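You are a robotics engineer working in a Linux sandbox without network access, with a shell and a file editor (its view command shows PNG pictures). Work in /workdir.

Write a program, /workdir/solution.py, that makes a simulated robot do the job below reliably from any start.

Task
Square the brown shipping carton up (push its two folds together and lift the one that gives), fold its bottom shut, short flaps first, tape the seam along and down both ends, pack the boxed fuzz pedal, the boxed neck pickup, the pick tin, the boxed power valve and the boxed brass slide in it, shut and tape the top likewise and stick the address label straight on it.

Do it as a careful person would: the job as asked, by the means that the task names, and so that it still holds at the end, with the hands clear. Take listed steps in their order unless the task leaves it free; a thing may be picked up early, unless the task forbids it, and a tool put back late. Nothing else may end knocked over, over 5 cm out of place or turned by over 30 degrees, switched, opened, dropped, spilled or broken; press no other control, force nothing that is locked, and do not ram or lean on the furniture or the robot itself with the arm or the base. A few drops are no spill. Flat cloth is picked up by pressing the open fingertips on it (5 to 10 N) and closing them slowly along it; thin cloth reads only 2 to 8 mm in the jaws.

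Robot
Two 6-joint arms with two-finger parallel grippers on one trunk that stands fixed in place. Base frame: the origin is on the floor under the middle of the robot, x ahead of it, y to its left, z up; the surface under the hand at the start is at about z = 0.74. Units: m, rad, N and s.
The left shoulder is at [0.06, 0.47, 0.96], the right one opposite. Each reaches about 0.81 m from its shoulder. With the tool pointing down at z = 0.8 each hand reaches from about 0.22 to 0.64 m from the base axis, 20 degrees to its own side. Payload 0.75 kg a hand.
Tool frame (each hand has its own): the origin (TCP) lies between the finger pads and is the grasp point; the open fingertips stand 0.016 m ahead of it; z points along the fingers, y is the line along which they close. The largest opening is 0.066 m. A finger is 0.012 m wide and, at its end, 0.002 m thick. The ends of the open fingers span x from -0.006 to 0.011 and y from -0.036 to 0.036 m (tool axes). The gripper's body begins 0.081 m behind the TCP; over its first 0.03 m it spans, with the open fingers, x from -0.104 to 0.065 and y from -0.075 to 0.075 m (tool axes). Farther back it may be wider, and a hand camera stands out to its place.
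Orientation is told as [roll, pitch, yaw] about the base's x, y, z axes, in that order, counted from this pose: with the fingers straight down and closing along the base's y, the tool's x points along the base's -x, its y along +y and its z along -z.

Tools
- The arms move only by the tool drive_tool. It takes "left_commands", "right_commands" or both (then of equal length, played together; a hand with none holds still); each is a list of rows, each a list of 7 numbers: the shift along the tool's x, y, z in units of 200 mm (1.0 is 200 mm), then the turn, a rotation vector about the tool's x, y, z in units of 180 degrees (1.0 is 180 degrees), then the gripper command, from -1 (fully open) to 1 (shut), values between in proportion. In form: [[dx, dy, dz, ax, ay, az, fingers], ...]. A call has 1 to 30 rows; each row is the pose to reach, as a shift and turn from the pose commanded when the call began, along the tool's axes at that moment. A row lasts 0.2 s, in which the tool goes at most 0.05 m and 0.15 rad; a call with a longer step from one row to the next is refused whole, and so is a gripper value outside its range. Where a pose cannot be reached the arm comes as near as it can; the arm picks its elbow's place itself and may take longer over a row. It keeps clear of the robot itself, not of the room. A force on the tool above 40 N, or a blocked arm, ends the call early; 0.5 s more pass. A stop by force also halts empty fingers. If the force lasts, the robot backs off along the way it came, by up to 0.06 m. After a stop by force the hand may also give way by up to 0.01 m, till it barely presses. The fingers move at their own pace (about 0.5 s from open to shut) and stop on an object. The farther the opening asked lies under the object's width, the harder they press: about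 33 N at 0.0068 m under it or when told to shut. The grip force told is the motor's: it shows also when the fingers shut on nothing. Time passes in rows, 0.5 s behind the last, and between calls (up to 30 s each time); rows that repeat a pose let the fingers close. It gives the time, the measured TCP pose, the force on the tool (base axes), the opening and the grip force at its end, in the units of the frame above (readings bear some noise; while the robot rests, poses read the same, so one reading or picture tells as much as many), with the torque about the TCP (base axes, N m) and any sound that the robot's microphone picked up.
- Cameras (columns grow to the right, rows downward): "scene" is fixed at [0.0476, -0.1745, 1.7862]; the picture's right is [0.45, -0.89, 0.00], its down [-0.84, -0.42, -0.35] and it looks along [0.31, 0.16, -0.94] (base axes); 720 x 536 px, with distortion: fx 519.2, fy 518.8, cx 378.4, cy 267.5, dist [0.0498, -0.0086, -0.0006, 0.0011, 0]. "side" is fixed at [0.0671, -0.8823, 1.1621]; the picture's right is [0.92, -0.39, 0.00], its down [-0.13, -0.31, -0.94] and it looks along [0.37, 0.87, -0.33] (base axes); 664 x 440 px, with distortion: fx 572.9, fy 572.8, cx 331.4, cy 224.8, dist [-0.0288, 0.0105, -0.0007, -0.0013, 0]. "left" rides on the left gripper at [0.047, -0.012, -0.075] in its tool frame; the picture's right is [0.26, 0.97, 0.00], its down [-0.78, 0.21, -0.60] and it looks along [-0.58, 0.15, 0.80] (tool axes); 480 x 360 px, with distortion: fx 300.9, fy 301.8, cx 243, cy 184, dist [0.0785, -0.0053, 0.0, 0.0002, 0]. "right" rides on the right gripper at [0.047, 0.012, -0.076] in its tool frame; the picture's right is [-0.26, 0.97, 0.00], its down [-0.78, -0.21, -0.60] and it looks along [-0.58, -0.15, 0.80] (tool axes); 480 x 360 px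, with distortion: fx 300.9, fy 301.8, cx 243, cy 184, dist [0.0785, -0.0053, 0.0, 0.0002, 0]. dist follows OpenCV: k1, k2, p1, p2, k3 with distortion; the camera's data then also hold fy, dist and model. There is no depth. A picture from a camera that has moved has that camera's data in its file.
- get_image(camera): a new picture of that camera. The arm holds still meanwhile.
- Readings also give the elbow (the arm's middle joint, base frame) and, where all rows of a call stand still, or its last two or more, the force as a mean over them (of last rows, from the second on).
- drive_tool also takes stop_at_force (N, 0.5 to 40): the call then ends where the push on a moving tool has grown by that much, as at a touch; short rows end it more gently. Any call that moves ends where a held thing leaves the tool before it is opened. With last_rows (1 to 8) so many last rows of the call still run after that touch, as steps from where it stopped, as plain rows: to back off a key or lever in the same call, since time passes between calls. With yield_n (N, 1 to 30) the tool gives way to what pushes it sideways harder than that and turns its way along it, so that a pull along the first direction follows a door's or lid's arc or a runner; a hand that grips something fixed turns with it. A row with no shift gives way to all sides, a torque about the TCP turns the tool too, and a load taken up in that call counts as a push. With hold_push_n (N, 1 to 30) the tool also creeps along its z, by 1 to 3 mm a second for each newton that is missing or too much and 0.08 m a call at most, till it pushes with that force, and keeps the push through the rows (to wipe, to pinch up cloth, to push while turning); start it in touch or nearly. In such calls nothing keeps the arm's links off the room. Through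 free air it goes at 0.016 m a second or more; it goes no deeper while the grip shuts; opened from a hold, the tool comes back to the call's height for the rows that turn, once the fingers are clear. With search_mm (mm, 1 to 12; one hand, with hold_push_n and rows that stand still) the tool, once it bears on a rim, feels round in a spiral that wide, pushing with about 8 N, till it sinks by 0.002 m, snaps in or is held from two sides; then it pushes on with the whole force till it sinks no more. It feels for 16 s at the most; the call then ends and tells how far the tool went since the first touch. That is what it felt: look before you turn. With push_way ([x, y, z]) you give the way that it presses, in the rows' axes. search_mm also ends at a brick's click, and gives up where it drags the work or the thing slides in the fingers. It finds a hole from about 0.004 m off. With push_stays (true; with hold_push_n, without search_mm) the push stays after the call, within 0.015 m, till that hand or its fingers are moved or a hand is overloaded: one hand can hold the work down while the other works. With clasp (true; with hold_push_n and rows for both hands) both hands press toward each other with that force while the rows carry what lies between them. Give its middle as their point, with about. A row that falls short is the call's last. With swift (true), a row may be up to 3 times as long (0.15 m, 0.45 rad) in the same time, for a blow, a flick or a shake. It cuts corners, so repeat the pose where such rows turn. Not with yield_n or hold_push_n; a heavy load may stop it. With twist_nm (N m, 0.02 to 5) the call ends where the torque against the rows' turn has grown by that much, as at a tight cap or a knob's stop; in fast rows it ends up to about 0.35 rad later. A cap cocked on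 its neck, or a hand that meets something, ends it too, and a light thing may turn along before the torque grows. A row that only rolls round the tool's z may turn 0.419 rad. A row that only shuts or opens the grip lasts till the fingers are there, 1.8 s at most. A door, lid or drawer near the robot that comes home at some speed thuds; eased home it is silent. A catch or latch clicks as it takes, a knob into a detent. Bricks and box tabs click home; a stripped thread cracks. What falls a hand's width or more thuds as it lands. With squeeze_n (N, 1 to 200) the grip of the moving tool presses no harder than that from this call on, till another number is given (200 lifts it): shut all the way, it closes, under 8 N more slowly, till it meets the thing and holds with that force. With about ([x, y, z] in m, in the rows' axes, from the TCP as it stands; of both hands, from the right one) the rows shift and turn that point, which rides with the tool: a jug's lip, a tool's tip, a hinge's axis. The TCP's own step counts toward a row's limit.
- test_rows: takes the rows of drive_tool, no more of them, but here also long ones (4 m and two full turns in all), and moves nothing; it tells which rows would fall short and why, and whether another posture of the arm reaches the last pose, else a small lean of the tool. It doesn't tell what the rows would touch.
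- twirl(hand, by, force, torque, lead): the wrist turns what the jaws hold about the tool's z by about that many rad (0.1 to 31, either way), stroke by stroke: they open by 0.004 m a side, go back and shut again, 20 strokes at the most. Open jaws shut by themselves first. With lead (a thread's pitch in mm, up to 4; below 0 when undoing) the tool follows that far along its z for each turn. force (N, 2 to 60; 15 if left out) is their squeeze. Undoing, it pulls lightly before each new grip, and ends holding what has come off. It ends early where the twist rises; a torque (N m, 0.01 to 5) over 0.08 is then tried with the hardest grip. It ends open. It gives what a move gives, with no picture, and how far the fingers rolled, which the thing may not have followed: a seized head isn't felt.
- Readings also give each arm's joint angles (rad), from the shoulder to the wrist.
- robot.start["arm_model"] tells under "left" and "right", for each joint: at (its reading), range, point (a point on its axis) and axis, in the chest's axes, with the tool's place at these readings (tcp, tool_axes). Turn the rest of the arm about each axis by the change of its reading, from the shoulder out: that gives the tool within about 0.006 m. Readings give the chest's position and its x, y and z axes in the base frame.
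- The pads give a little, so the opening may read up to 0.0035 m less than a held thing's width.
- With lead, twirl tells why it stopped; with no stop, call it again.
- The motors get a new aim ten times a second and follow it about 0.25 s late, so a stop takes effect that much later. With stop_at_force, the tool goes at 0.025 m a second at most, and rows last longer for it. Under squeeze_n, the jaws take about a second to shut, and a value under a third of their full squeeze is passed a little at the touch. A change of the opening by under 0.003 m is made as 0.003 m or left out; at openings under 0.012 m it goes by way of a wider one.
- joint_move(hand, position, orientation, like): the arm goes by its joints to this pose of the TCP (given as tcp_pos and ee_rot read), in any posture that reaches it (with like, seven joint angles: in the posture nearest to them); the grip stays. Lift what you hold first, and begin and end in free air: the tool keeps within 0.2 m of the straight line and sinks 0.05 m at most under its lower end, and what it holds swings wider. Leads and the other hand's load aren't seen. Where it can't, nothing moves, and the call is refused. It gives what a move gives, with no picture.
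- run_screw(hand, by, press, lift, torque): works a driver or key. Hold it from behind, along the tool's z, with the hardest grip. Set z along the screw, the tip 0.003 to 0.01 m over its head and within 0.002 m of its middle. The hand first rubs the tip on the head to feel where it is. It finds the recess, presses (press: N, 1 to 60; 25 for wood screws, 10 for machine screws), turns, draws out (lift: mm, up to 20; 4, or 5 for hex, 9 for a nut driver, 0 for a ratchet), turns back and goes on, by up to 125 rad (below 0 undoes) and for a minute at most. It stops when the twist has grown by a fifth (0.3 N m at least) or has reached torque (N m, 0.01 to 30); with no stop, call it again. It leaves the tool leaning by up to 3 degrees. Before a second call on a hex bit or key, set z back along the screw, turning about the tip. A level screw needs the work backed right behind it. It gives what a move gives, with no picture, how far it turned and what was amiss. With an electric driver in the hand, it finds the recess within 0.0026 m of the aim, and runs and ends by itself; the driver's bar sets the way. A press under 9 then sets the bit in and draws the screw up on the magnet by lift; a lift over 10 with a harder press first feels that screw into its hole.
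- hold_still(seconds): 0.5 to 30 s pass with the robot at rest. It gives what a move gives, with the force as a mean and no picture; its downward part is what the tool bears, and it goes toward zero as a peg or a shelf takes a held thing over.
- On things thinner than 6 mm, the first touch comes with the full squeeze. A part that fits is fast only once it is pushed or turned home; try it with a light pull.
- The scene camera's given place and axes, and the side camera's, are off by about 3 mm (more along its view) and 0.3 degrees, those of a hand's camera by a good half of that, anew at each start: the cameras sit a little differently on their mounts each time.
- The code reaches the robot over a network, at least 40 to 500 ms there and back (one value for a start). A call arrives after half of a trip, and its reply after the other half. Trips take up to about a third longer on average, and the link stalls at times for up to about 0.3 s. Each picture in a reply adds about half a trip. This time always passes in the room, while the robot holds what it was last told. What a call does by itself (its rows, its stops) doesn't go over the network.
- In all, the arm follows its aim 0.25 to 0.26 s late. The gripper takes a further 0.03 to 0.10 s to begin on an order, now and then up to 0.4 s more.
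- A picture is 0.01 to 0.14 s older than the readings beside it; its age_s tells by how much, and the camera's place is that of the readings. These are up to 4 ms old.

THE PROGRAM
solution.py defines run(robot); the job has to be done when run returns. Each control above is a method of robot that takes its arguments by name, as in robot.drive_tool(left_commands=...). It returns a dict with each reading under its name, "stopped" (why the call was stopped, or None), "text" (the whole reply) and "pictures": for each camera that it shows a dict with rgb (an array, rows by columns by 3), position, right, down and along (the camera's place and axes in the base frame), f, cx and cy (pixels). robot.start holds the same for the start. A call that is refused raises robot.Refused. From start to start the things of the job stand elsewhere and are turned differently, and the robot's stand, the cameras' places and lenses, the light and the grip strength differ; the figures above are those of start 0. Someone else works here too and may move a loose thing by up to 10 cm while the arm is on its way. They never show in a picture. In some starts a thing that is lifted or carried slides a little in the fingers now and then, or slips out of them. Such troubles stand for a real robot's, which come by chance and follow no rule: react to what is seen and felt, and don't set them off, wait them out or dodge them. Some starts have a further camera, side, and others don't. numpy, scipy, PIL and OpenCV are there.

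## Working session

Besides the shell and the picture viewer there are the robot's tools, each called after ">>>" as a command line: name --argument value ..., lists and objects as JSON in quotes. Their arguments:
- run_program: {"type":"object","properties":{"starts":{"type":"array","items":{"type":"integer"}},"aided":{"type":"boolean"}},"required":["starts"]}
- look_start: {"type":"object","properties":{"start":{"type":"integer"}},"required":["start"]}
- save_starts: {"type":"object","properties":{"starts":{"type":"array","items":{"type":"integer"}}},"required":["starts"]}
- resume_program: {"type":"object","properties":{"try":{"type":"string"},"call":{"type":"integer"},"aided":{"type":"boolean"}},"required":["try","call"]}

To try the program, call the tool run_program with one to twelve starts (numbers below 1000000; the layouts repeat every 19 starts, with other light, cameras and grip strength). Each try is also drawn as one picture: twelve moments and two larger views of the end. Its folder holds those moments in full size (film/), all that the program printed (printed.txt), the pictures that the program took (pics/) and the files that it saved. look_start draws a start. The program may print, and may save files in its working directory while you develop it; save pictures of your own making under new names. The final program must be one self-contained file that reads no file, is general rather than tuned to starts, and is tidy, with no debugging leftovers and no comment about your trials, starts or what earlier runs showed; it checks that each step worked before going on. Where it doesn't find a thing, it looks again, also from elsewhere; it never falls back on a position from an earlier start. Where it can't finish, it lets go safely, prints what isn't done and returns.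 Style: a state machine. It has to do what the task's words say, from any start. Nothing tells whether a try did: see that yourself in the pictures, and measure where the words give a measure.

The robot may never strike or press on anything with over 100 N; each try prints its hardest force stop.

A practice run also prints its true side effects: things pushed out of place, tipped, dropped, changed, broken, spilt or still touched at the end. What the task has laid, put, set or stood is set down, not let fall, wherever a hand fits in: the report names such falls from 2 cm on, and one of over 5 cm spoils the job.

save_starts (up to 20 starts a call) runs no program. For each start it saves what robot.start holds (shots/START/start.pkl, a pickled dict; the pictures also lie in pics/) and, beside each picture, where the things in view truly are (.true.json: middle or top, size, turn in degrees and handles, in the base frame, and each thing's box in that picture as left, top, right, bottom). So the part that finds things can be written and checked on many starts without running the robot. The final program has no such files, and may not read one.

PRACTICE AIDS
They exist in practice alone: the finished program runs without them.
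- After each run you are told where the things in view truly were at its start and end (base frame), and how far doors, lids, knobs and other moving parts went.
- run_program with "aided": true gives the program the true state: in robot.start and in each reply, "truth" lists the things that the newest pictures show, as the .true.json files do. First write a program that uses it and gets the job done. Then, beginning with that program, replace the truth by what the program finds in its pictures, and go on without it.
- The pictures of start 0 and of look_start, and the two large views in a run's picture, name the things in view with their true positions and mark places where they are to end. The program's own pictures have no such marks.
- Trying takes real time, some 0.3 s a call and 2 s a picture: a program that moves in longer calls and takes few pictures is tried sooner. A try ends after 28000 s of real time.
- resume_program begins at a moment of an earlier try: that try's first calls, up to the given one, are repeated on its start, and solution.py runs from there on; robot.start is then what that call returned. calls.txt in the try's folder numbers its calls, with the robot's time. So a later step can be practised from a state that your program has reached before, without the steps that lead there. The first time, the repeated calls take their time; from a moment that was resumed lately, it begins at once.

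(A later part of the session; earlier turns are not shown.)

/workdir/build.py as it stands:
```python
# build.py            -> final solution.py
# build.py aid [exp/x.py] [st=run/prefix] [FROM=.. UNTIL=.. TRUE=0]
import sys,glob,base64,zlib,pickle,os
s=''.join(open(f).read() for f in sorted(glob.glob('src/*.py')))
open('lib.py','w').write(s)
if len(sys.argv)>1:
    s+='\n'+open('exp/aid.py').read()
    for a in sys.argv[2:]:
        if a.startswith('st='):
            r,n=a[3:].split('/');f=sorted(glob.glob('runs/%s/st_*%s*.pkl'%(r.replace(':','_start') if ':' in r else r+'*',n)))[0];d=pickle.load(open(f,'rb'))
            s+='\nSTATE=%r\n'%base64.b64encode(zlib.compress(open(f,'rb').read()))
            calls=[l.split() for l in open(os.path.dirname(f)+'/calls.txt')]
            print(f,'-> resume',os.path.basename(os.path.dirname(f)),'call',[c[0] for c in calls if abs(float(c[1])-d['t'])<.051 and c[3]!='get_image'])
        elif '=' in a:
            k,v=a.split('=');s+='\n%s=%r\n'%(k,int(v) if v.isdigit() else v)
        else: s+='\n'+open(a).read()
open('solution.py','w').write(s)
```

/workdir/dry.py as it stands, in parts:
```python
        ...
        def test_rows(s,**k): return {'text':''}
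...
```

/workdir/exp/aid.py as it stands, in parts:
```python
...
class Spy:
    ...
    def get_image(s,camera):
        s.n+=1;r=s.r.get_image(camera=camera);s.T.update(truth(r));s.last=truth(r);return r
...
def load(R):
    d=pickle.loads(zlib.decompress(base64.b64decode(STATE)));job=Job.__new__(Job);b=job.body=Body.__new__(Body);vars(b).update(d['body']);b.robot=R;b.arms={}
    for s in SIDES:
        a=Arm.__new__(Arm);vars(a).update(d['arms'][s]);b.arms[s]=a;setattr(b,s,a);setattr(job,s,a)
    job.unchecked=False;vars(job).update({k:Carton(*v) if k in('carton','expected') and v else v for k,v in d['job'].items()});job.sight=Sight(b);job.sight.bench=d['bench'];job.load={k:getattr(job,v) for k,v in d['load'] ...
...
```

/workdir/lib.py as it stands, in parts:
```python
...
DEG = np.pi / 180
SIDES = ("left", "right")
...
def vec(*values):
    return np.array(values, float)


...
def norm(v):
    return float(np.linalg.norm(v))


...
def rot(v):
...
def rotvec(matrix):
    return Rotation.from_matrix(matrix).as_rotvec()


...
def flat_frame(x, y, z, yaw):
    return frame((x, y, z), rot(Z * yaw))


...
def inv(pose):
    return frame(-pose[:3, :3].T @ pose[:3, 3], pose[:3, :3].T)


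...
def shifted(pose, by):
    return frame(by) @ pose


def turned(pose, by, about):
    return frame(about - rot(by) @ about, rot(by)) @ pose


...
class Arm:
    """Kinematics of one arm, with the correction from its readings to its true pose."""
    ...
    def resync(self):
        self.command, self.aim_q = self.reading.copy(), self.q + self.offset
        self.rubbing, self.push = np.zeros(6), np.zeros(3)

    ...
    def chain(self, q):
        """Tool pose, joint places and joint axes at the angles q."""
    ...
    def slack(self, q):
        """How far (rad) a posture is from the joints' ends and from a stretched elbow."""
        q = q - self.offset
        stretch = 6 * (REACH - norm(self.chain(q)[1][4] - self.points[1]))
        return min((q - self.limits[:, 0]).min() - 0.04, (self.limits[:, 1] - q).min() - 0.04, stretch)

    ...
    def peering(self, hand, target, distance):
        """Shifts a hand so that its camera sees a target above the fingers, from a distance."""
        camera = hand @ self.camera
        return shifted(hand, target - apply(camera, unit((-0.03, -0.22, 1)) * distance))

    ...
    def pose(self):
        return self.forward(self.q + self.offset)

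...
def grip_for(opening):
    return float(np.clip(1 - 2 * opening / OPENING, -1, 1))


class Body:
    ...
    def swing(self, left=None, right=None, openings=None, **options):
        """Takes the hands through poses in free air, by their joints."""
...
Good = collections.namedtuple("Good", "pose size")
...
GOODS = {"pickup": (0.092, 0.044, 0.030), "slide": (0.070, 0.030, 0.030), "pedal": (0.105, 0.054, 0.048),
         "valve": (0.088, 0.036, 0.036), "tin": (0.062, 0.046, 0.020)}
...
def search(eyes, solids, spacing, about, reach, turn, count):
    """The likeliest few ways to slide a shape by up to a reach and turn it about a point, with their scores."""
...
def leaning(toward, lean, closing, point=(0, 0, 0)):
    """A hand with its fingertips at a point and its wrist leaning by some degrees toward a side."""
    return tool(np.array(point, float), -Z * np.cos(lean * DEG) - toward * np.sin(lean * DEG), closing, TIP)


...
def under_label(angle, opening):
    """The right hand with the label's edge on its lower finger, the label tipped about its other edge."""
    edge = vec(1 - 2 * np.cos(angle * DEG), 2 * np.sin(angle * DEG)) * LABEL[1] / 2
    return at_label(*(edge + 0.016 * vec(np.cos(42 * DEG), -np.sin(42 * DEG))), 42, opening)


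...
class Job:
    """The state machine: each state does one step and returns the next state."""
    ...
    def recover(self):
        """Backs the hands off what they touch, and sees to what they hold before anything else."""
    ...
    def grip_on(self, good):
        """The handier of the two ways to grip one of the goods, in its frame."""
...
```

```bash
cd /workdir; cat dry.py
```

```text
# dry.py [starts...] : run solution.py (aid build) against an ideal kinematic robot and report clearances
import pickle,sys,io,contextlib,traceback,os,collections
import numpy as np
from scipy.spatial.transform import Rotation
os.environ['DRY']='1';src=open('solution.py').read().replace('trail = rubbing *','trail = 0 *');LAY=pickle.load(open('layouts.pkl','rb'));os.chdir('v')
LIM=float(os.environ.get('LIM',.006))
def boxpts(x,y,z,n=(3,3,2)): return np.array(np.meshgrid(*[np.linspace(*r,k) for r,k in zip((x,y,z),n)])).reshape(3,-1).T
def hand(g):
    P={}
    P['finger']=np.array([(sx*w,s*(g/2+t*k),-b) for b,w,t in((-.016,.006,.002),(-.003,.0095,.006),(.01,.013,.01),(.035,.021,.02),(.05,.025,.023),(.078,.025,.023)) for s in(1,-1) for sx in(1,0,-1) for k in(0,1)])
    P['rail']=boxpts((-.017,.017),(-.075,.075),(-.1,-.078),(2,11,2))
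    P['d405']=boxpts((-.115,-.05),(-.03,.03),(-.135,-.095),(4,3,2));P['cam']=boxpts((.045,.065),(-.025,.025),(-.095,-.072),(2,3,2))
    P['wrist']=boxpts((-.035,.035),(-.035,.035),(-.23,-.1),(2,2,5));return P
def sdbox(p,c,h):
    d=np.abs(p-c)-h;return np.linalg.norm(np.maximum(d,0),axis=1)+np.minimum(d.max(1),0)
def sdcyl(p,c,r,h):
    d=np.c_[np.linalg.norm(p[:,:2]-c[:2],axis=1)-r,np.abs(p[:,2]-c[2])-h];return np.linalg.norm(np.maximum(d,0),axis=1)+np.minimum(d.max(1),0)
A=np.array;SEEN=set()
def one(start):
    ns={};exec(compile(src,'solution.py','exec'),ns);F=ns['flat_frame'];ap=ns['apply'];inv=ns['inv'];DEG=ns['DEG']
    st=pickle.load(open('../shots/%s/start.pkl'%start,'rb'));L=LAY[int(start)]
    T=A(L['order tray']['centre'][:2]) if 'order tray' in L else A(L['address label']['centre'][:2])+(.068,.722)
    g=L.get('red tape gun');G=F(*g['centre'][:2],.769,g['yaw']*DEG) if g else F(T[0]+.01,T[1]-.57,.769,4*DEG)
    goods={n:F(T[0]+x,T[1]+y,.744+ns['GOODS'][n][2],w*DEG) for n,x,y,w in(('pedal',.085,.035,-88),('pickup',.002,.04,-93),('tin',-.08,.05,-85),('valve',.065,-.063,1),('slide',-.065,-.052,-4))}
    card=F(T[0]+.2775,T[1]-.295,.74,-14.4*DEG)@ns['frame'](axes=ns['rot'](A([0,27.5*DEG,0])))
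    gunpts=np.r_[[(.038+.054*np.cos(a),.011+.054*np.sin(a),z) for a in np.arange(0,6.28,.4) for z in(-.028,.028)],[(.1415+.011*np.cos(a),-.049+.011*np.sin(a),z) for a in np.arange(0,6.28,.8) for z in(-.026,.026)],boxpts((-.153,-.025),(-.029,-.007),(-.012,.012),(5,2,2))]
    def gunsd(p):
        p=ap(inv(G),p);return np.minimum.reduce([sdcyl(p,A([.038,.011,0]),.054,.029),sdcyl(p,A([.1415,-.049,0]),.012,.028),sdbox(p,A([-.089,-.018,0]),A([.064,.011,.012])),sdbox(p,A([.06,-.025,0]),A([.075,.02,.029]))])
    obst={'table':lambda p:sdbox(p,A([T[0]+.31,0,.64]),A([.5,2,.1])),'platform':lambda p:sdbox(p,A([-.12,0,.745]),A([.3,.8,.1])),'tray':lambda p:sdbox(p,A([*T,.746]),A([.135,.11,.006])),
          'feeder':lambda p:sdbox(p,A([T[0]-.03,T[1]-.722,.777]),A([.059,.06,.0375])),'card':lambda p:sdbox(ap(inv(card),p),A([.01,0,.15]),A([.01,.212,.15]))}
    worst={}
    class Dry:
        def __init__(s,b): s.last=None
        def station(s,*a): return F(*T,.74,0),G
        def carton(s,e,possible):
            c=L.get('brown shipping carton');last=s.last;s.last=e
            if last is None and c and not ns.get('STATE'): return ns['Carton']('tube',F(*c['centre'][:2],.74,(c['yaw']+90)*DEG)@ns['frame']((0,-.07,0)),2)
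            if os.environ.get('RACK') and last:
                if e.stance=='bottom' and last.stance=='tube': return e._replace(rack=78,pose=e.pose@F(.01,0,0,.2))
                if e.stance=='tube' and e.rack>70 and last.rack<10: return e._replace(rack=50,pose=e.pose@F(.0,0.03,0,.1))
                if e.flaps[0]==46 and not getattr(s,e.stance,0): setattr(s,e.stance,1);return e._replace(flaps=(24,0,50) if e.stance=='bottom' else (-30,50,88))
            return e
        def gun(s,*a): return G
        def good(s,n,*a): return ns['Good'](goods[n],ns['GOODS'][n])
        good_close_by=good
        def held_label(s,g): return g
        def roller(s,*a): return 0
        def label(s,*a): return F(T[0]-.068,T[1]-.722,.815,0)
        def check_unmoved(s,*a): return True
        tape_on=label_on=check_unmoved
    ns['TrueSight']=Dry;ns['calibrate']=lambda b,v:0;ns['STIFFNESS']*=1000
    class Fake:
        Refused=ValueError
        def __init__(s):
            s.arms={k:ns['Arm'](st,k) for k in ns['SIDES']};s.t=0;s.g={k:.066 for k in s.arms};s.calls=0;s.state=''
            if ns.get('STATE'):
                import zlib,base64;d=pickle.loads(zlib.decompress(base64.b64decode(ns['STATE'])))['arms']
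                for k,a in s.arms.items(): a.q=d[k]['q'];s.g[k]=d[k]['opening'];a.offset=d[k]['offset']
            s.start={**st,**s.reply()}
        def reply(s):
            r={'stopped':None,'time_s':round(s.t,1),'text':'','heard':'rip snap'}
            for k,a in s.arms.items():
                P=a.forward(a.q);r[k+'_tcp_pos']=P[:3,3];r[k+'_ee_rot']=Rotation.from_matrix(P[:3,:3]@np.diag([-1.,1,-1])).as_euler('xyz')
                r[k+'_joint angles']=np.insert(a.q,2,0);r[k+'_ft_force']=np.zeros(3);r[k+'_finger_gap']=s.g[k];r[k+'_grasp_force']=0;r[k+'_ft_torque']=np.zeros(3)
            return r
        def note(s,key,d):
            fr=[x for x in traceback.extract_stack() if x.filename=='solution.py' and x.name not in('f','play','line','both','swing','settle','fingers','move','roll','lay','lower','press','hover','call')][-1]
            key=(s.state+('T' if s.job.carton and s.job.carton.stance=='top' else ''),)+key
            if d<worst.get(key,(9,))[0]: worst[key]=(d,fr.lineno)
        def check(s):
            job=s.job;H={k:{n:ap(a.forward(a.q+a.offset),p) for n,p in hand(s.g[k]).items()} for k,a in s.arms.items()};O=dict(obst)
            held=job.right.weight>3
            if held: H['right']['gun']=ap(s.arms['right'].forward(s.arms['right'].q+s.arms['right'].offset)@inv(ns['GUN_GRIP']),gunpts)
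            else: O['gun']=gunsd
            for n in job.to_pack: O[n]=lambda p,n=n:sdbox(ap(inv(goods[n]),p),A([0,0,-ns['GOODS'][n][2]/2]),A(ns['GOODS'][n])/2)
            if job.carton is not None and job.carton.pose[2,3]>.8 and s.state in('fold','tape','take_label','stick_label','press_label'):
                C=job.carton.pose;O['carton']=lambda p:sdbox(ap(inv(C),p),A([0,0,-.1]),A([.074,.104,.1]))
            if s.state in('take_good','stow_good') and job.carton is not None:
                for j,(pose,o,h) in enumerate(ns['carton_shape'](job.carton)): O['wall%d'%j]=lambda p,pose=pose,o=o,h=h:sdbox(ap(inv(pose),p),A([0,0,0]),A([*o[0],h]))+.003
            for k in H:
                for n,p in H[k].items():
                    for o,sd in O.items():
                        if n=='finger' and(o in('table','carton') or o=='gun' and s.state in('tape','return_gun') or s.state in('take_good','stow_good') and o in('tray',*job.to_pack[:1])): continue
                        d=sd(p).min()
                        if d<LIM-.009*(n=='gun' and o=='table')-.004*(o=='carton')-.005*(o=='carton' and n=='gun')-.004*(o=='tray' and n=='finger'): s.note((k[0],n,o),d)
            a,b=(np.vstack(list(H[k].values())) for k in H)
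            if np.linalg.norm(a.mean(0)-b.mean(0))<.4:
                d=np.linalg.norm(a[:,None]-b[None],axis=2).min()
                if d<LIM+.012: s.note(('hands',),d-.012)
        def drive_tool(s,left_commands=None,right_commands=None,**o):
            s.calls+=1;P={k:a.forward(a.q) for k,a in s.arms.items()};rows={k:r for k,r in(('left',left_commands),('right',right_commands)) if r};n=len(list(rows.values())[0])
            for i in range(n):
                for k in rows:
                    a=s.arms[k];r=rows[k][i];q,e=a.solve(P[k]@ns['frame'](A(r[:3])*.2,ns['rot'](A(r[3:6])*np.pi)),a.q);j=abs(q-a.q).max();a.q=q;s.g[k]=(1-r[6])*.033
                    if s.state in('take_good','stow_good') and k=='left' and r[6]==1: s.g[k]=ns['GOODS'][s.job.to_pack[0]][1]
                    if k=='right' and s.state in('tape','return_gun') and r[6]==1: s.g[k]=.022+.008*bool(os.environ.get('TW') and any(x.f_code.co_name=='press' and x.f_locals['normal'][1] for x,_ in traceback.walk_stack(None)))
                    if abs(q[4])<.3 and not any(x.name=='swing' for x in traceback.extract_stack()): s.note((k[0],'q4'),abs(q[4])/DEG/1e3)
                    sl=a.slack(q+a.offset)
                    if sl<.02 and s.state!='survey': s.note((k[0],'slack',str((q/DEG).round().astype(int)[2:]) if 0 else ''),sl)
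                s.check()
            s.t+=n*.2+.7;return s.reply()
        def get_image(s,camera): s.sz=0;return {'pictures':{camera:st['pictures'].get(camera,st['pictures']['scene'])},'truth':[]}
        def test_rows(s,**k): return {'text':''}
        def hold_still(s,seconds): return s.reply()
    f=Fake()
    try:
        with contextlib.redirect_stdout(io.StringIO()): ns['run'](f)
        print('start',start,T,'dry ok: %.0f s, %d calls'%(f.t,f.calls))
    except Exception:
        print('start',start,T,f.state,''.join([l for l in traceback.format_exc().splitlines(True) if '^^' not in l and '~~' not in l][-7:]),{k:(a.q*57.3).round() for k,a in f.arms.items()})
    by=collections.defaultdict(list)
    for k,(d,l) in worst.items(): by[k[0]].append('%s %.0f@%d'%('-'.join(k[1:]),d*1e3,l));SEEN.add(l)
    for k,v in by.items(): print('   ',k,'; '.join(v))
for s in sys.argv[1:] or['11']: one(s)
if os.environ.get('SRC','1')=='1':
    for l in sorted(SEEN): print(l,src.split('\n')[l-1].strip()[:90])
```

```bash
cd /workdir; python3 build.py >/dev/null; cat > t7.py <<'E'
from vis import *
def arms(f):
    d=pickle.load(open(f,'rb'));o={}
    for s in SIDES:
        a=Arm.__new__(Arm);vars(a).update(d['arms'][s]);o[s]=a
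    return o,d
if __name__=='__main__':
  for st,side in(('62','right'),('66','left')):
    for f in sorted(glob.glob('runs/112_start%s/st_*recover.pkl'%st))[:4]:
        a=arms(f)[0][side];P,pl,ax=a.chain(a.q)
        print(f[-22:],(a.q/DEG).round(1),'off',(a.offset/DEG).round(1),'slack %.3f'%a.slack(a.q+a.offset),'tcp',P[:3,3],'wrist',pl[4],'r %.3f'%norm(pl[4]-a.points[1]))
    print((a.limits/DEG).T.round(1),a.points[:2])
E
python3 t7.py
```

```text
2/st_11075_recover.pkl [-20.9   3.6 156.2  49.2  55.8 -70.9] off [-1.4 -0.1 -0.1  2.2  3.3  2.3] slack 0.340 tcp [ 0.216 -0.396  0.832] wrist [ 0.23  -0.535  0.974] r 0.182
2/st_11387_recover.pkl [-21.1   2.4 156.2  47.9  56.5 -69.7] off [-1.4 -0.1 -0.1  2.2  3.3  2.3] slack 0.340 tcp [ 0.214 -0.397  0.835] wrist [ 0.229 -0.535  0.978] r 0.182
2/st_11698_recover.pkl [-21.3   2.6 156.2  47.9  56.5 -69.9] off [-1.4 -0.1 -0.1  2.2  3.3  2.3] slack 0.341 tcp [ 0.215 -0.397  0.834] wrist [ 0.229 -0.536  0.977] r 0.183
2/st_12012_recover.pkl [-21.3   2.2 156.2  47.8  56.6 -69.7] off [-1.4 -0.1 -0.1  2.2  3.3  2.3] slack 0.340 tcp [ 0.215 -0.398  0.835] wrist [ 0.229 -0.536  0.978] r 0.182
[[-175. -104.    2. -175. -105. -175.]
 [ 175.   70.  178.  175.  126.  175.]] [[ 0.06  -0.47   0.912]
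 [ 0.06  -0.47   0.96 ]]
6/st_06749_recover.pkl [ 31.9  16.5 138.6  13.5  31.1 -58.4] off [ 1.1  0.3 -0.1 -4.4 -0.9 -1.2] slack 0.647 tcp [0.259 0.318 0.761] wrist [0.288 0.328 0.958] r 0.269
6/st_07034_recover.pkl [ 47.9   2.9 132.8  12.1  50.5 -39.2] off [ 1.1  0.3 -0.1 -4.4 -0.9 -1.2] slack 0.749 tcp [0.214 0.252 0.846] wrist [0.25  0.259 1.042] r 0.296
6/st_07311_recover.pkl [ 47.7   2.8 132.8  11.8  50.9 -38.9] off [ 1.1  0.3 -0.1 -4.4 -0.9 -1.2] slack 0.749 tcp [0.214 0.254 0.846] wrist [0.251 0.26  1.042] r 0.296
6/st_07590_recover.pkl [ 47.7   3.1 132.5  11.6  50.7 -39.1] off [ 1.1  0.3 -0.1 -4.4 -0.9 -1.2] slack 0.754 tcp [0.216 0.252 0.846] wrist [0.252 0.259 1.042] r 0.297
[[-175. -104.    2. -175. -105. -175.]
 [ 175.   70.  178.  175.  126.  175.]] [[0.06  0.47  0.912]
 [0.06  0.47  0.96 ]]
```

```bash
cd /workdir; cat build.py; ls exp; cat > exp/reach.py <<'E'
def trial(arm,poses,R):
    rows=[[float(v) for v in (*(s[:3,3]/.2),*(rotvec(s[:3,:3])/np.pi),-1)] for s in (inv(arm.command)@p for p in poses)]
    return R.r.test_rows(**{arm.side+'_commands':rows})
def probe(job):
    b=job.body;R=b.robot;a=job.left
    good=Good(flat_frame(.212,.233,.76,-84*DEG),GOODS['tin']);grip=job.grip_on(good)
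    b.swing(left=a.peering(good.pose@grip,good.pose[:3,3],.19))
    h=good.pose@grip;print(h)
    r=trial(a,[shifted(h,Z*z) for z in np.linspace(.09,0,10)],R);print({k:v for k,v in r.items() if k!='pictures'})
    for c in('scene','side'): 
        if c in job.cams: R.get_image(c)
Job.probe=probe
E
python3 build.py aid exp/reach.py st=112:66/06892_take_good FROM=probe
```

```text
# build.py            -> final solution.py
# build.py aid [exp/x.py] [st=run/prefix] [FROM=.. UNTIL=.. TRUE=0]
import sys,glob,base64,zlib,pickle,os
s=''.join(open(f).read() for f in sorted(glob.glob('src/*.py')))
open('lib.py','w').write(s)
if len(sys.argv)>1:
    s+='\n'+open('exp/aid.py').read()
    for a in sys.argv[2:]:
        if a.startswith('st='):
            r,n=a[3:].split('/');f=sorted(glob.glob('runs/%s/st_*%s*.pkl'%(r.replace(':','_start') if ':' in r else r+'*',n)))[0];d=pickle.load(open(f,'rb'))
            s+='\nSTATE=%r\n'%base64.b64encode(zlib.compress(open(f,'rb').read()))
            calls=[l.split() for l in open(os.path.dirname(f)+'/calls.txt')]
            print(f,'-> resume',os.path.basename(os.path.dirname(f)),'call',[c[0] for c in calls if abs(float(c[1])-d['t'])<.051 and c[3]!='get_image'])
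        elif '=' in a:
            k,v=a.split('=');s+='\n%s=%r\n'%(k,int(v) if v.isdigit() else v)
        else: s+='\n'+open(a).read()
open('solution.py','w').write(s)
aid.py
cal.py
dbg.py
f1.py
f2.py
fric.py
g1.py
g2.py
g3.py
g4.py
k.py
kp.py
l1.py
m1.py
m2.py
mu.py
o1.py
p.py
s1.py
s2.py
s3.py
s4.py
s4b.py
sq.py
sq2.py
t1.py
t10.py
t11.py
t12.py
t13.py
t2.py
t3.py
t4.py
t5.py
t6.py
t7.py
t8.py
t9.py
u1.py
u2.py
u3.py
u4.py
u5.py
v1.py
v2.py
v3.py
v4.py
w1.py
x1.py
x2.py
x3.py
y1.py
runs/112_start66/st_06892_take_good.pkl -> resume 112_start66 call ['416']
```

>>> resume_program --try "112_start66" --call 416 --aided true

```text
start 66: the program ran to its end; ended at 692 s after 4 calls; force stops 0; side effects: none; picture: runs/113_start66/film.png
truly, at the start (base frame, m): brown shipping carton middle [0.328, -0.01, 0.742], turned -79.0 degrees; boxed fuzz pedal middle [0.415, 0.307, 0.768], turned -88.0 degrees; brown shipping carton inside top [0.284, -0.019, 0.813], turned -79.0 degrees; boxed neck pickup middle [0.332, 0.312, 0.759], turned -93.0 degrees; pick tin middle [0.25, 0.322, 0.754], turned -85.0 degrees; boxed power valve middle [0.395, 0.209, 0.762], turned 1.0 degrees; boxed brass slide middle [0.265, 0.22, 0.759], turned -4.0 degrees; address label middle [0.262, -0.45, 0.815], turned -90.0 degrees; patch plug middle [0.448, 0.416, 0.75], turned -90.0 degrees; patch plug middle [0.448, 0.456, 0.75], turned -90.0 degrees; brown shipping carton left bottom flap middle [0.241, 0.003, 0.748], turned to 0.0 degrees (shut 90.0, open 0.0); brown shipping carton front bottom flap middle [0.243, -0.027, 0.742], turned to 0.0 degrees (shut 90.0, open 0.0); brown shipping carton left wall middle [0.322, 0.019, 0.748], turned to 2.0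 degrees (shut 90.0, open 0.0); brown shipping carton back bottom flap middle [0.271, -0.164, 0.751], turned to 0.0 degrees (shut 90.0, open 0.0); patch plug middle [0.448, 0.488, 0.75], turned -90.0 degrees; brown shipping carton back wall middle [0.355, -0.147, 0.751], turned to 178.0 degrees (shut 90.0, open 0.0)
truly, at the end (base frame, m): brown shipping carton middle [0.42, 0.008, 0.792], turned -96.0 degrees; boxed fuzz pedal middle [0.377, 0.034, 0.771], turned -92.0 degrees; brown shipping carton inside top [0.349, 0.016, 0.748], turned -96.0 degrees; boxed neck pickup middle [0.324, 0.054, 0.762], turned -96.0 degrees; pick tin middle [0.21, 0.234, 0.754], turned -84.0 degrees; boxed power valve middle [0.326, 0.055, 0.795], turned -95.0 degrees; boxed brass slide middle [0.318, -0.033, 0.762], turned 85.0 degrees; address label middle [0.262, -0.45, 0.815], turned -90.0 degrees; order tray middle [0.306, 0.268, 0.746], turned -89.0 degrees; brown shipping carton left top flap middle [0.359, 0.114, 0.875], turned to 0.0 degrees (shut 90.0, open 0.0); brown shipping carton left wall middle [0.359, 0.114, 0.792], turned to 87.3 degrees (shut 90.0, open 0.0); brown shipping carton back top flap middle [0.258, 0.018, 0.873], turned to -32.6 degrees (shut 90.0, open 0.0); brown shipping carton left bottom flap middle [0.357, 0.078, 0.746], turned to 89.8 degrees (shut 90.0, open 0.0); brown shipping carton back wall middle [0.277, 0.016, 0.792], turned to 92.7 degrees (shut 90.0, open 0.0); brown shipping carton right top flap middle [0.339, -0.089, 0.875], turned to 0.0 degrees (shut 90.0, open 0.0); brown shipping carton back bottom flap middle [0.312, 0.013, 0.742], turned to 90.2 degrees (shut 90.0, open 0.0)
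truly, parts that move: brown shipping carton left bottom flap turns from 90 (shut) to 0 (open) degrees: 0 at the start, 0 to 102.8 on the way, 89.8 at the end; brown shipping carton front bottom flap turns from 90 (shut) to 0 (open) degrees: 0 at the start, 0 to 90.3 on the way, 90.2 at the end; brown shipping carton left wall turns from 90 (shut) to 0 (open) degrees: 2 at the start, 2 to 135 on the way, 87.3 at the end; brown shipping carton back bottom flap turns from 90 (shut) to 0 (open) degrees: 0 at the start, 0 to 90.3 on the way, 90.2 at the end; brown shipping carton back wall turns from 90 (shut) to 0 (open) degrees: 178 at the start, 45 to 178 on the way, 92.7 at the end; brown shipping carton back top flap turns from 90 (shut) to 0 (open) degrees: 0 at the start, -68 to 4.3 on the way, -32.6 at the end; brown shipping carton left top flap turns from 90 (shut) to 0 (open) degrees: 0 at the start, 0 to 0 on the way, 0 at the end; brown shipping carton front top flap turns from 90 (shut) to 0 (open) degrees: 0 at the start, -74 to 9.1 on the way, -35.5 at the end
 -92.0, 'tilt': 3, 'foot_top_z': [0.744, 0.798]}, {'name': 'brown shipping carton inside', 'top': [0.349, 0.016, 0.748], 'size': [0.188, 0.128], 'yaw': -96.0}, {'name': 'boxed neck pickup', 'centre': [0.324, 0.054, 0.762], 'size': [0.092, 0.044, 0.03], 'yaw': -96.0, 'tilt': 0, 'foot_top_z': [0.747, 0.777]}, {'name': 'pick tin', 'centre': [0.21, 0.234, 0.754], 'size': [0.062, 0.046, 0.02], 'yaw': -84.0, 'tilt': 0, 'foot_top_z': [0.744, 0.764]}, {'name': 'boxed power valve', 'centre': [0.326, 0.055, 0.795], 'size': [0.088, 0.036, 0.036], 'yaw': -95.0, 'tilt': 0, 'foot_top_z': [0.777, 0.813]}, {'name': 'boxed brass slide', 'centre': [0.318, -0.033, 0.762], 'size': [0.07, 0.03, 0.03], 'yaw': 85.0, 'tilt':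 0, 'foot_top_z': [0.747, 0.777]}, {'name': 'address label', 'centre': [0.262, -0.45, 0.815], 'size': [0.06, 0.09, 0.0], 'yaw': -90.0, 'tilt': 0, 'foot_top_z': [0.814, 0.816]}, {'name': 'order tray', 'centre': [0.306, 0.268, 0.746], 'size': [0.22, 0.27, 0.012], 'yaw': -89.0, 'tilt': 0, 'foot_top_z': [0.74, 0.752]}, {'name': 'brown shipping carton left top flap', 'centre': [0.359, 0.114, 0.875], 'handles': [[0.359, 0.114, 0.902]], 'moves': 'turns', 'axis': [1.0, -0.05, 0.0], 'pivot': [0.359, 0.114, 0.839], 'now': 0.0, 'shut_open': [90.0, 0.0]}, {'name': 'brown shipping carton left wall', 'centre': [0.359, 0.114, 0.792], 'moves': 'turns', 'axis': [0.0, 0.0, -1.0], 'pivot': [0.289, 0.116, 0.792], 'now': 87.3, 'shut_open': [90.0, 0.0]}, {'name': 'brown shipping carton back top flap', 'centre': [0.258, 0.018, 0.873], 'handles': [[0.243, 0.02, 0.896]], 'moves': 'turns', 'axis': [0.1, 0.99, 0.0], 'pivot': [0.277, 0.016, 0.843], 'now': -32.6, 'shut_open': [90.0, 0.0]}, {'name': 'brown shipping carton left bottom flap', 'centre': [0.357, 0.078, 0.746], 'handles': [[0.333, 0.052, 0.745]], 'moves': 'turns', 'axis': [-1.0, 0.05, 0.0], 'pivot': [0.359, 0.114, 0.746], 'now': 89.8, 'shut_open': [90.0, 0.0]}, {'name': 'brown shipping carton back wall', 'centre': [0.277, 0.016, 0.792], 'moves': 'turns', 'axis': [0.0, 0.0, -1.0], 'pivot': [0.269, -0.083, 0.792], 'now': 92.7, 'shut_open': [90.0, 0.0]}, {'name': 'brown shipping carton back bottom flap', 'centre': [0.312, 0.013, 0.742], 'handles': [[0.336, -0.022, 0.742]], 'moves': 'turns', 'axis': [-0.1, -0.99, 0.0], 'pivot': [0.277, 0.016, 0.742], 'now': 90.2, 'shut_open': [90.0, 0.0]}, {'name': 'patch plug', 'centre': [0.448, 0.416, 0.75], 'size': [0.013, 0.013, 0.074], 'yaw': -90.0, 'tilt': 90, 'foot_top_z': [0.744, 0.757]}]}
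```

```bash
cd /workdir; ls runs | tail -3; head -c 2500 runs/113_start66/printed.txt; echo; ls runs/113_start66/pics | head
```

```text
112_start68
112_start69
113_start66
[[-0.104  0.985 -0.139  0.214]
 [ 0.995  0.105 -0.     0.233]
 [ 0.015 -0.138 -0.99   0.761]
 [ 0.     0.     0.     1.   ]]
{'stopped': None, 'text': "left hand would fall short: row 3, 4, 5, 6, 7, 8, 9, 10 (row 3: the arm would meet the robot's body; short by 0.007 m and 0.0 rad; no clear posture reaches the last pose from here; it does with the tool turned by [0.332, 0.401, -0.052] rad about the base axes)", 'left hand would fall short': "row 3, 4, 5, 6, 7, 8, 9, 10 (row 3: the arm would meet the robot's body; short by 0.007 m and 0.0 rad; no clear posture reaches the last pose from here; it does with the tool turned by [0.332, 0.401, -0.052] rad about the base axes)", 'truth': [{'name': 'brown shipping carton', 'centre': [0.42, 0.008, 0.792], 'size': [0.2, 0.101, 0.004], 'yaw': -96.0, 'tilt': 90, 'foot_top_z': [0.742, 0.843]}, {'name': 'boxed fuzz pedal', 'centre': [0.377, 0.034, 0.771], 'size': [0.105, 0.054, 0.048], 'yaw': -92.0, 'tilt': 3, 'foot_top_z': [0.744, 0.798]}, {'name': 'brown shipping carton inside', 'top': [0.349, 0.016, 0.748], 'size': [0.188, 0.128], 'yaw': -96.0}, {'name': 'boxed neck pickup', 'centre': [0.324, 0.054, 0.762], 'size': [0.092, 0.044, 0.03], 'yaw': -96.0, 'tilt': 0, 'foot_top_z': [0.747, 0.777]}, {'name': 'pick tin', 'centre': [0.21, 0.234, 0.754], 'size': [0.062, 0.046, 0.02], 'yaw': -84.0, 'tilt': 0, 'foot_top_z': [0.744, 0.764]}, {'name': 'boxed power valve', 'centre': [0.326, 0.055, 0.795], 'size': [0.088, 0.036, 0.036], 'yaw': -95.0, 'tilt': 0, 'foot_top_z': [0.777, 0.813]}, {'name': 'boxed brass slide', 'centre': [0.318, -0.033, 0.762], 'size': [0.07, 0.03, 0.03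], 'yaw': 85.0, 'tilt': 0, 'foot_top_z': [0.747, 0.777]}, {'name': 'address label', 'centre': [0.262, -0.45, 0.815], 'size': [0.06, 0.09, 0.0], 'yaw': -90.0, 'tilt': 0, 'foot_top_z': [0.814, 0.816]}, {'name': 'order tray', 'centre': [0.306, 0.268, 0.746], 'size': [0.22, 0.27, 0.012], 'yaw': -89.0, 'tilt': 0, 'foot_top_z': [0.74, 0.752]}, {'name': 'brown shipping carton left top flap', 'centre': [0.359, 0.114, 0.875], 'handles': [[0.359, 0.114, 0.902]], 'moves': 'turns', 'axis': [1.0, -0.05, 0.0], 'pivot': [0.359, 0.114, 0.839], 'now': 0.0, 'shut_open': [90.0, 0.0]}, {'name': 'brown shipping carton left wall', 'centre': [0.359, 0.114, 0.792], 'moves': 'turns', 'axis': [0.0, 0.0, -1.0], 'pivot': [0.289, 0.116, 0.792], 'now': 87.3, 'shut_open': [90.0, 0.0]}, {'name': 'brown shipping carton back top flap', 'centre': [0.258, 0.018, 0.873], 'handles': [[0.243, 0.02
469_scene.json
469_scene.png
470_side.json
470_side.png
```

View /workdir/runs/113_start66/pics/470_side.png

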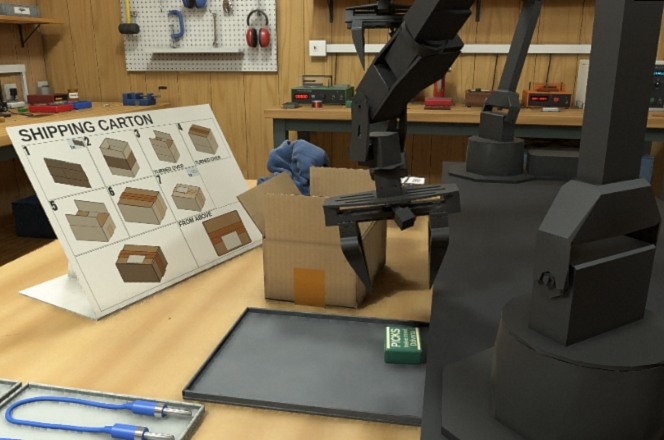

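View /workdir/runs/113_start66/pics/469_scene.png

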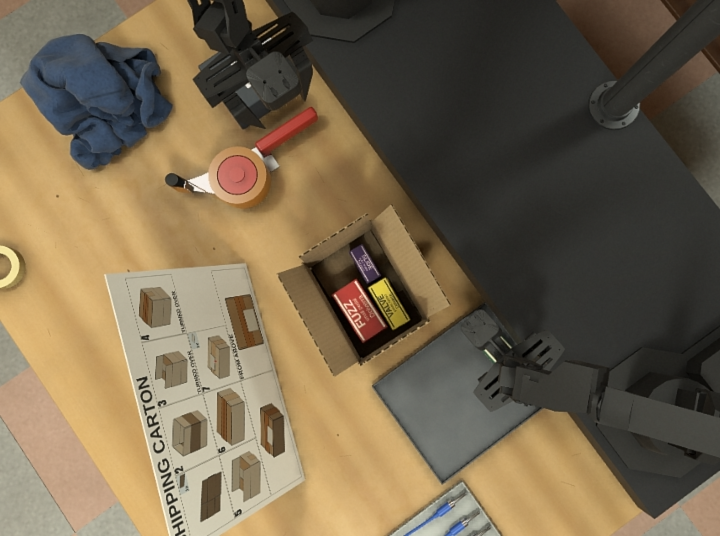

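```bash
cd /workdir; cat > exp/reach.py <<'E'
def trial(arm,poses,R,g):
    rows=[[float(v) for v in (*(s[:3,3]/.2),*(rotvec(s[:3,:3])/np.pi),grip_for(g))] for s in (inv(arm.command)@p for p in poses)]
    t=R.r.test_rows(**{arm.side+'_commands':rows})['text'];m=re.search(r'short: row (\d+)',t)
    return int(m[1]) if m else 99,t
def probe(job):
    b=job.body;R=b.robot;a=job.left;a.offset*=0;job.right.offset*=0;a.resync();job.right.resync()
    xs=np.arange(.29,.17,-.004)[:30]
    def first(arm,f,g):
        k,t=trial(arm,[f(x) for x in xs],R,g);return '%.3f%s'%(xs[k-1],'' if 'body' in t else '?') if k<99 else '-'
    b.swing(left=leaning(Y,0,X,(.3,.3,.9)))
    for yaw in(90,60,30,0,-30,-60,-90,180):
        print('grip yaw',yaw,[[first(a,lambda x:turned(leaning(Y,0,rot(Z*yaw*DEG)@Y,(x,.3,.749)),Y*lean*DEG,vec(x,.3,.749)),g) for lean in(0,8,14)] for g in(.066,.048)])
    for lean in(15,25,35):
        print('drag',lean,[first(a,lambda x:leaning(X,lean,s*Y,(x,y,.764)),0) for s in(1,-1) for y in(.2,.4)])
    a=job.right
    L=flat_frame(.3,-.4,.815,0);b.swing(right=L@shifted(under_label(0,.036),Z*.13))
    for k in(.05,.15,.25,.35):
        def h(x,y,off):
            p=shifted(under_label(0,.036),-Y*off);return flat_frame(x,y,.815,0)@turned(p,Z*(k-.05)/.74,vec(-.034,-.03,0))
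        print('label',k,[[first(a,lambda x:h(x,y,off),.036) for off in(0,.022)] for y in(-.3,-.35,-.4,-.45,-.5)])
Job.probe=probe
E
python3 build.py aid exp/reach.py st=112:66/06892_take_good FROM=probe; python3 - <<'E'
import pickle
L=pickle.load(open('/workdir/layouts.pkl','rb'))
for k in (L if isinstance(L,dict) else range(len(L))):
    print(k,L[k].get('address label',{}).get('centre'),end='; ')
E
```

```text
runs/112_start66/st_06892_take_good.pkl -> resume 112_start66 call ['416']
0 [0.262, -0.4, 0.815]; 1 [0.362, -0.45, 0.815]; 2 [0.312, -0.5, 0.815]; 3 [0.362, -0.4, 0.815]; 4 [0.412, -0.4, 0.815]; 5 [0.262, -0.35, 0.815]; 6 [0.262, -0.35, 0.815]; 7 [0.362, -0.45, 0.815]; 8 [0.362, -0.3, 0.815]; 9 [0.262, -0.45, 0.815]; 10 [0.362, -0.35, 0.815]; 11 [0.362, -0.45, 0.815]; 12 [0.262, -0.45, 0.815]; 13 [0.362, -0.5, 0.815]; 14 [0.362, -0.4, 0.815]; 15 [0.262, -0.45, 0.815]; 16 [0.262, -0.35, 0.815]; 17 [0.362, -0.3, 0.815]; 18 [0.362, -0.3, 0.815]; 
```

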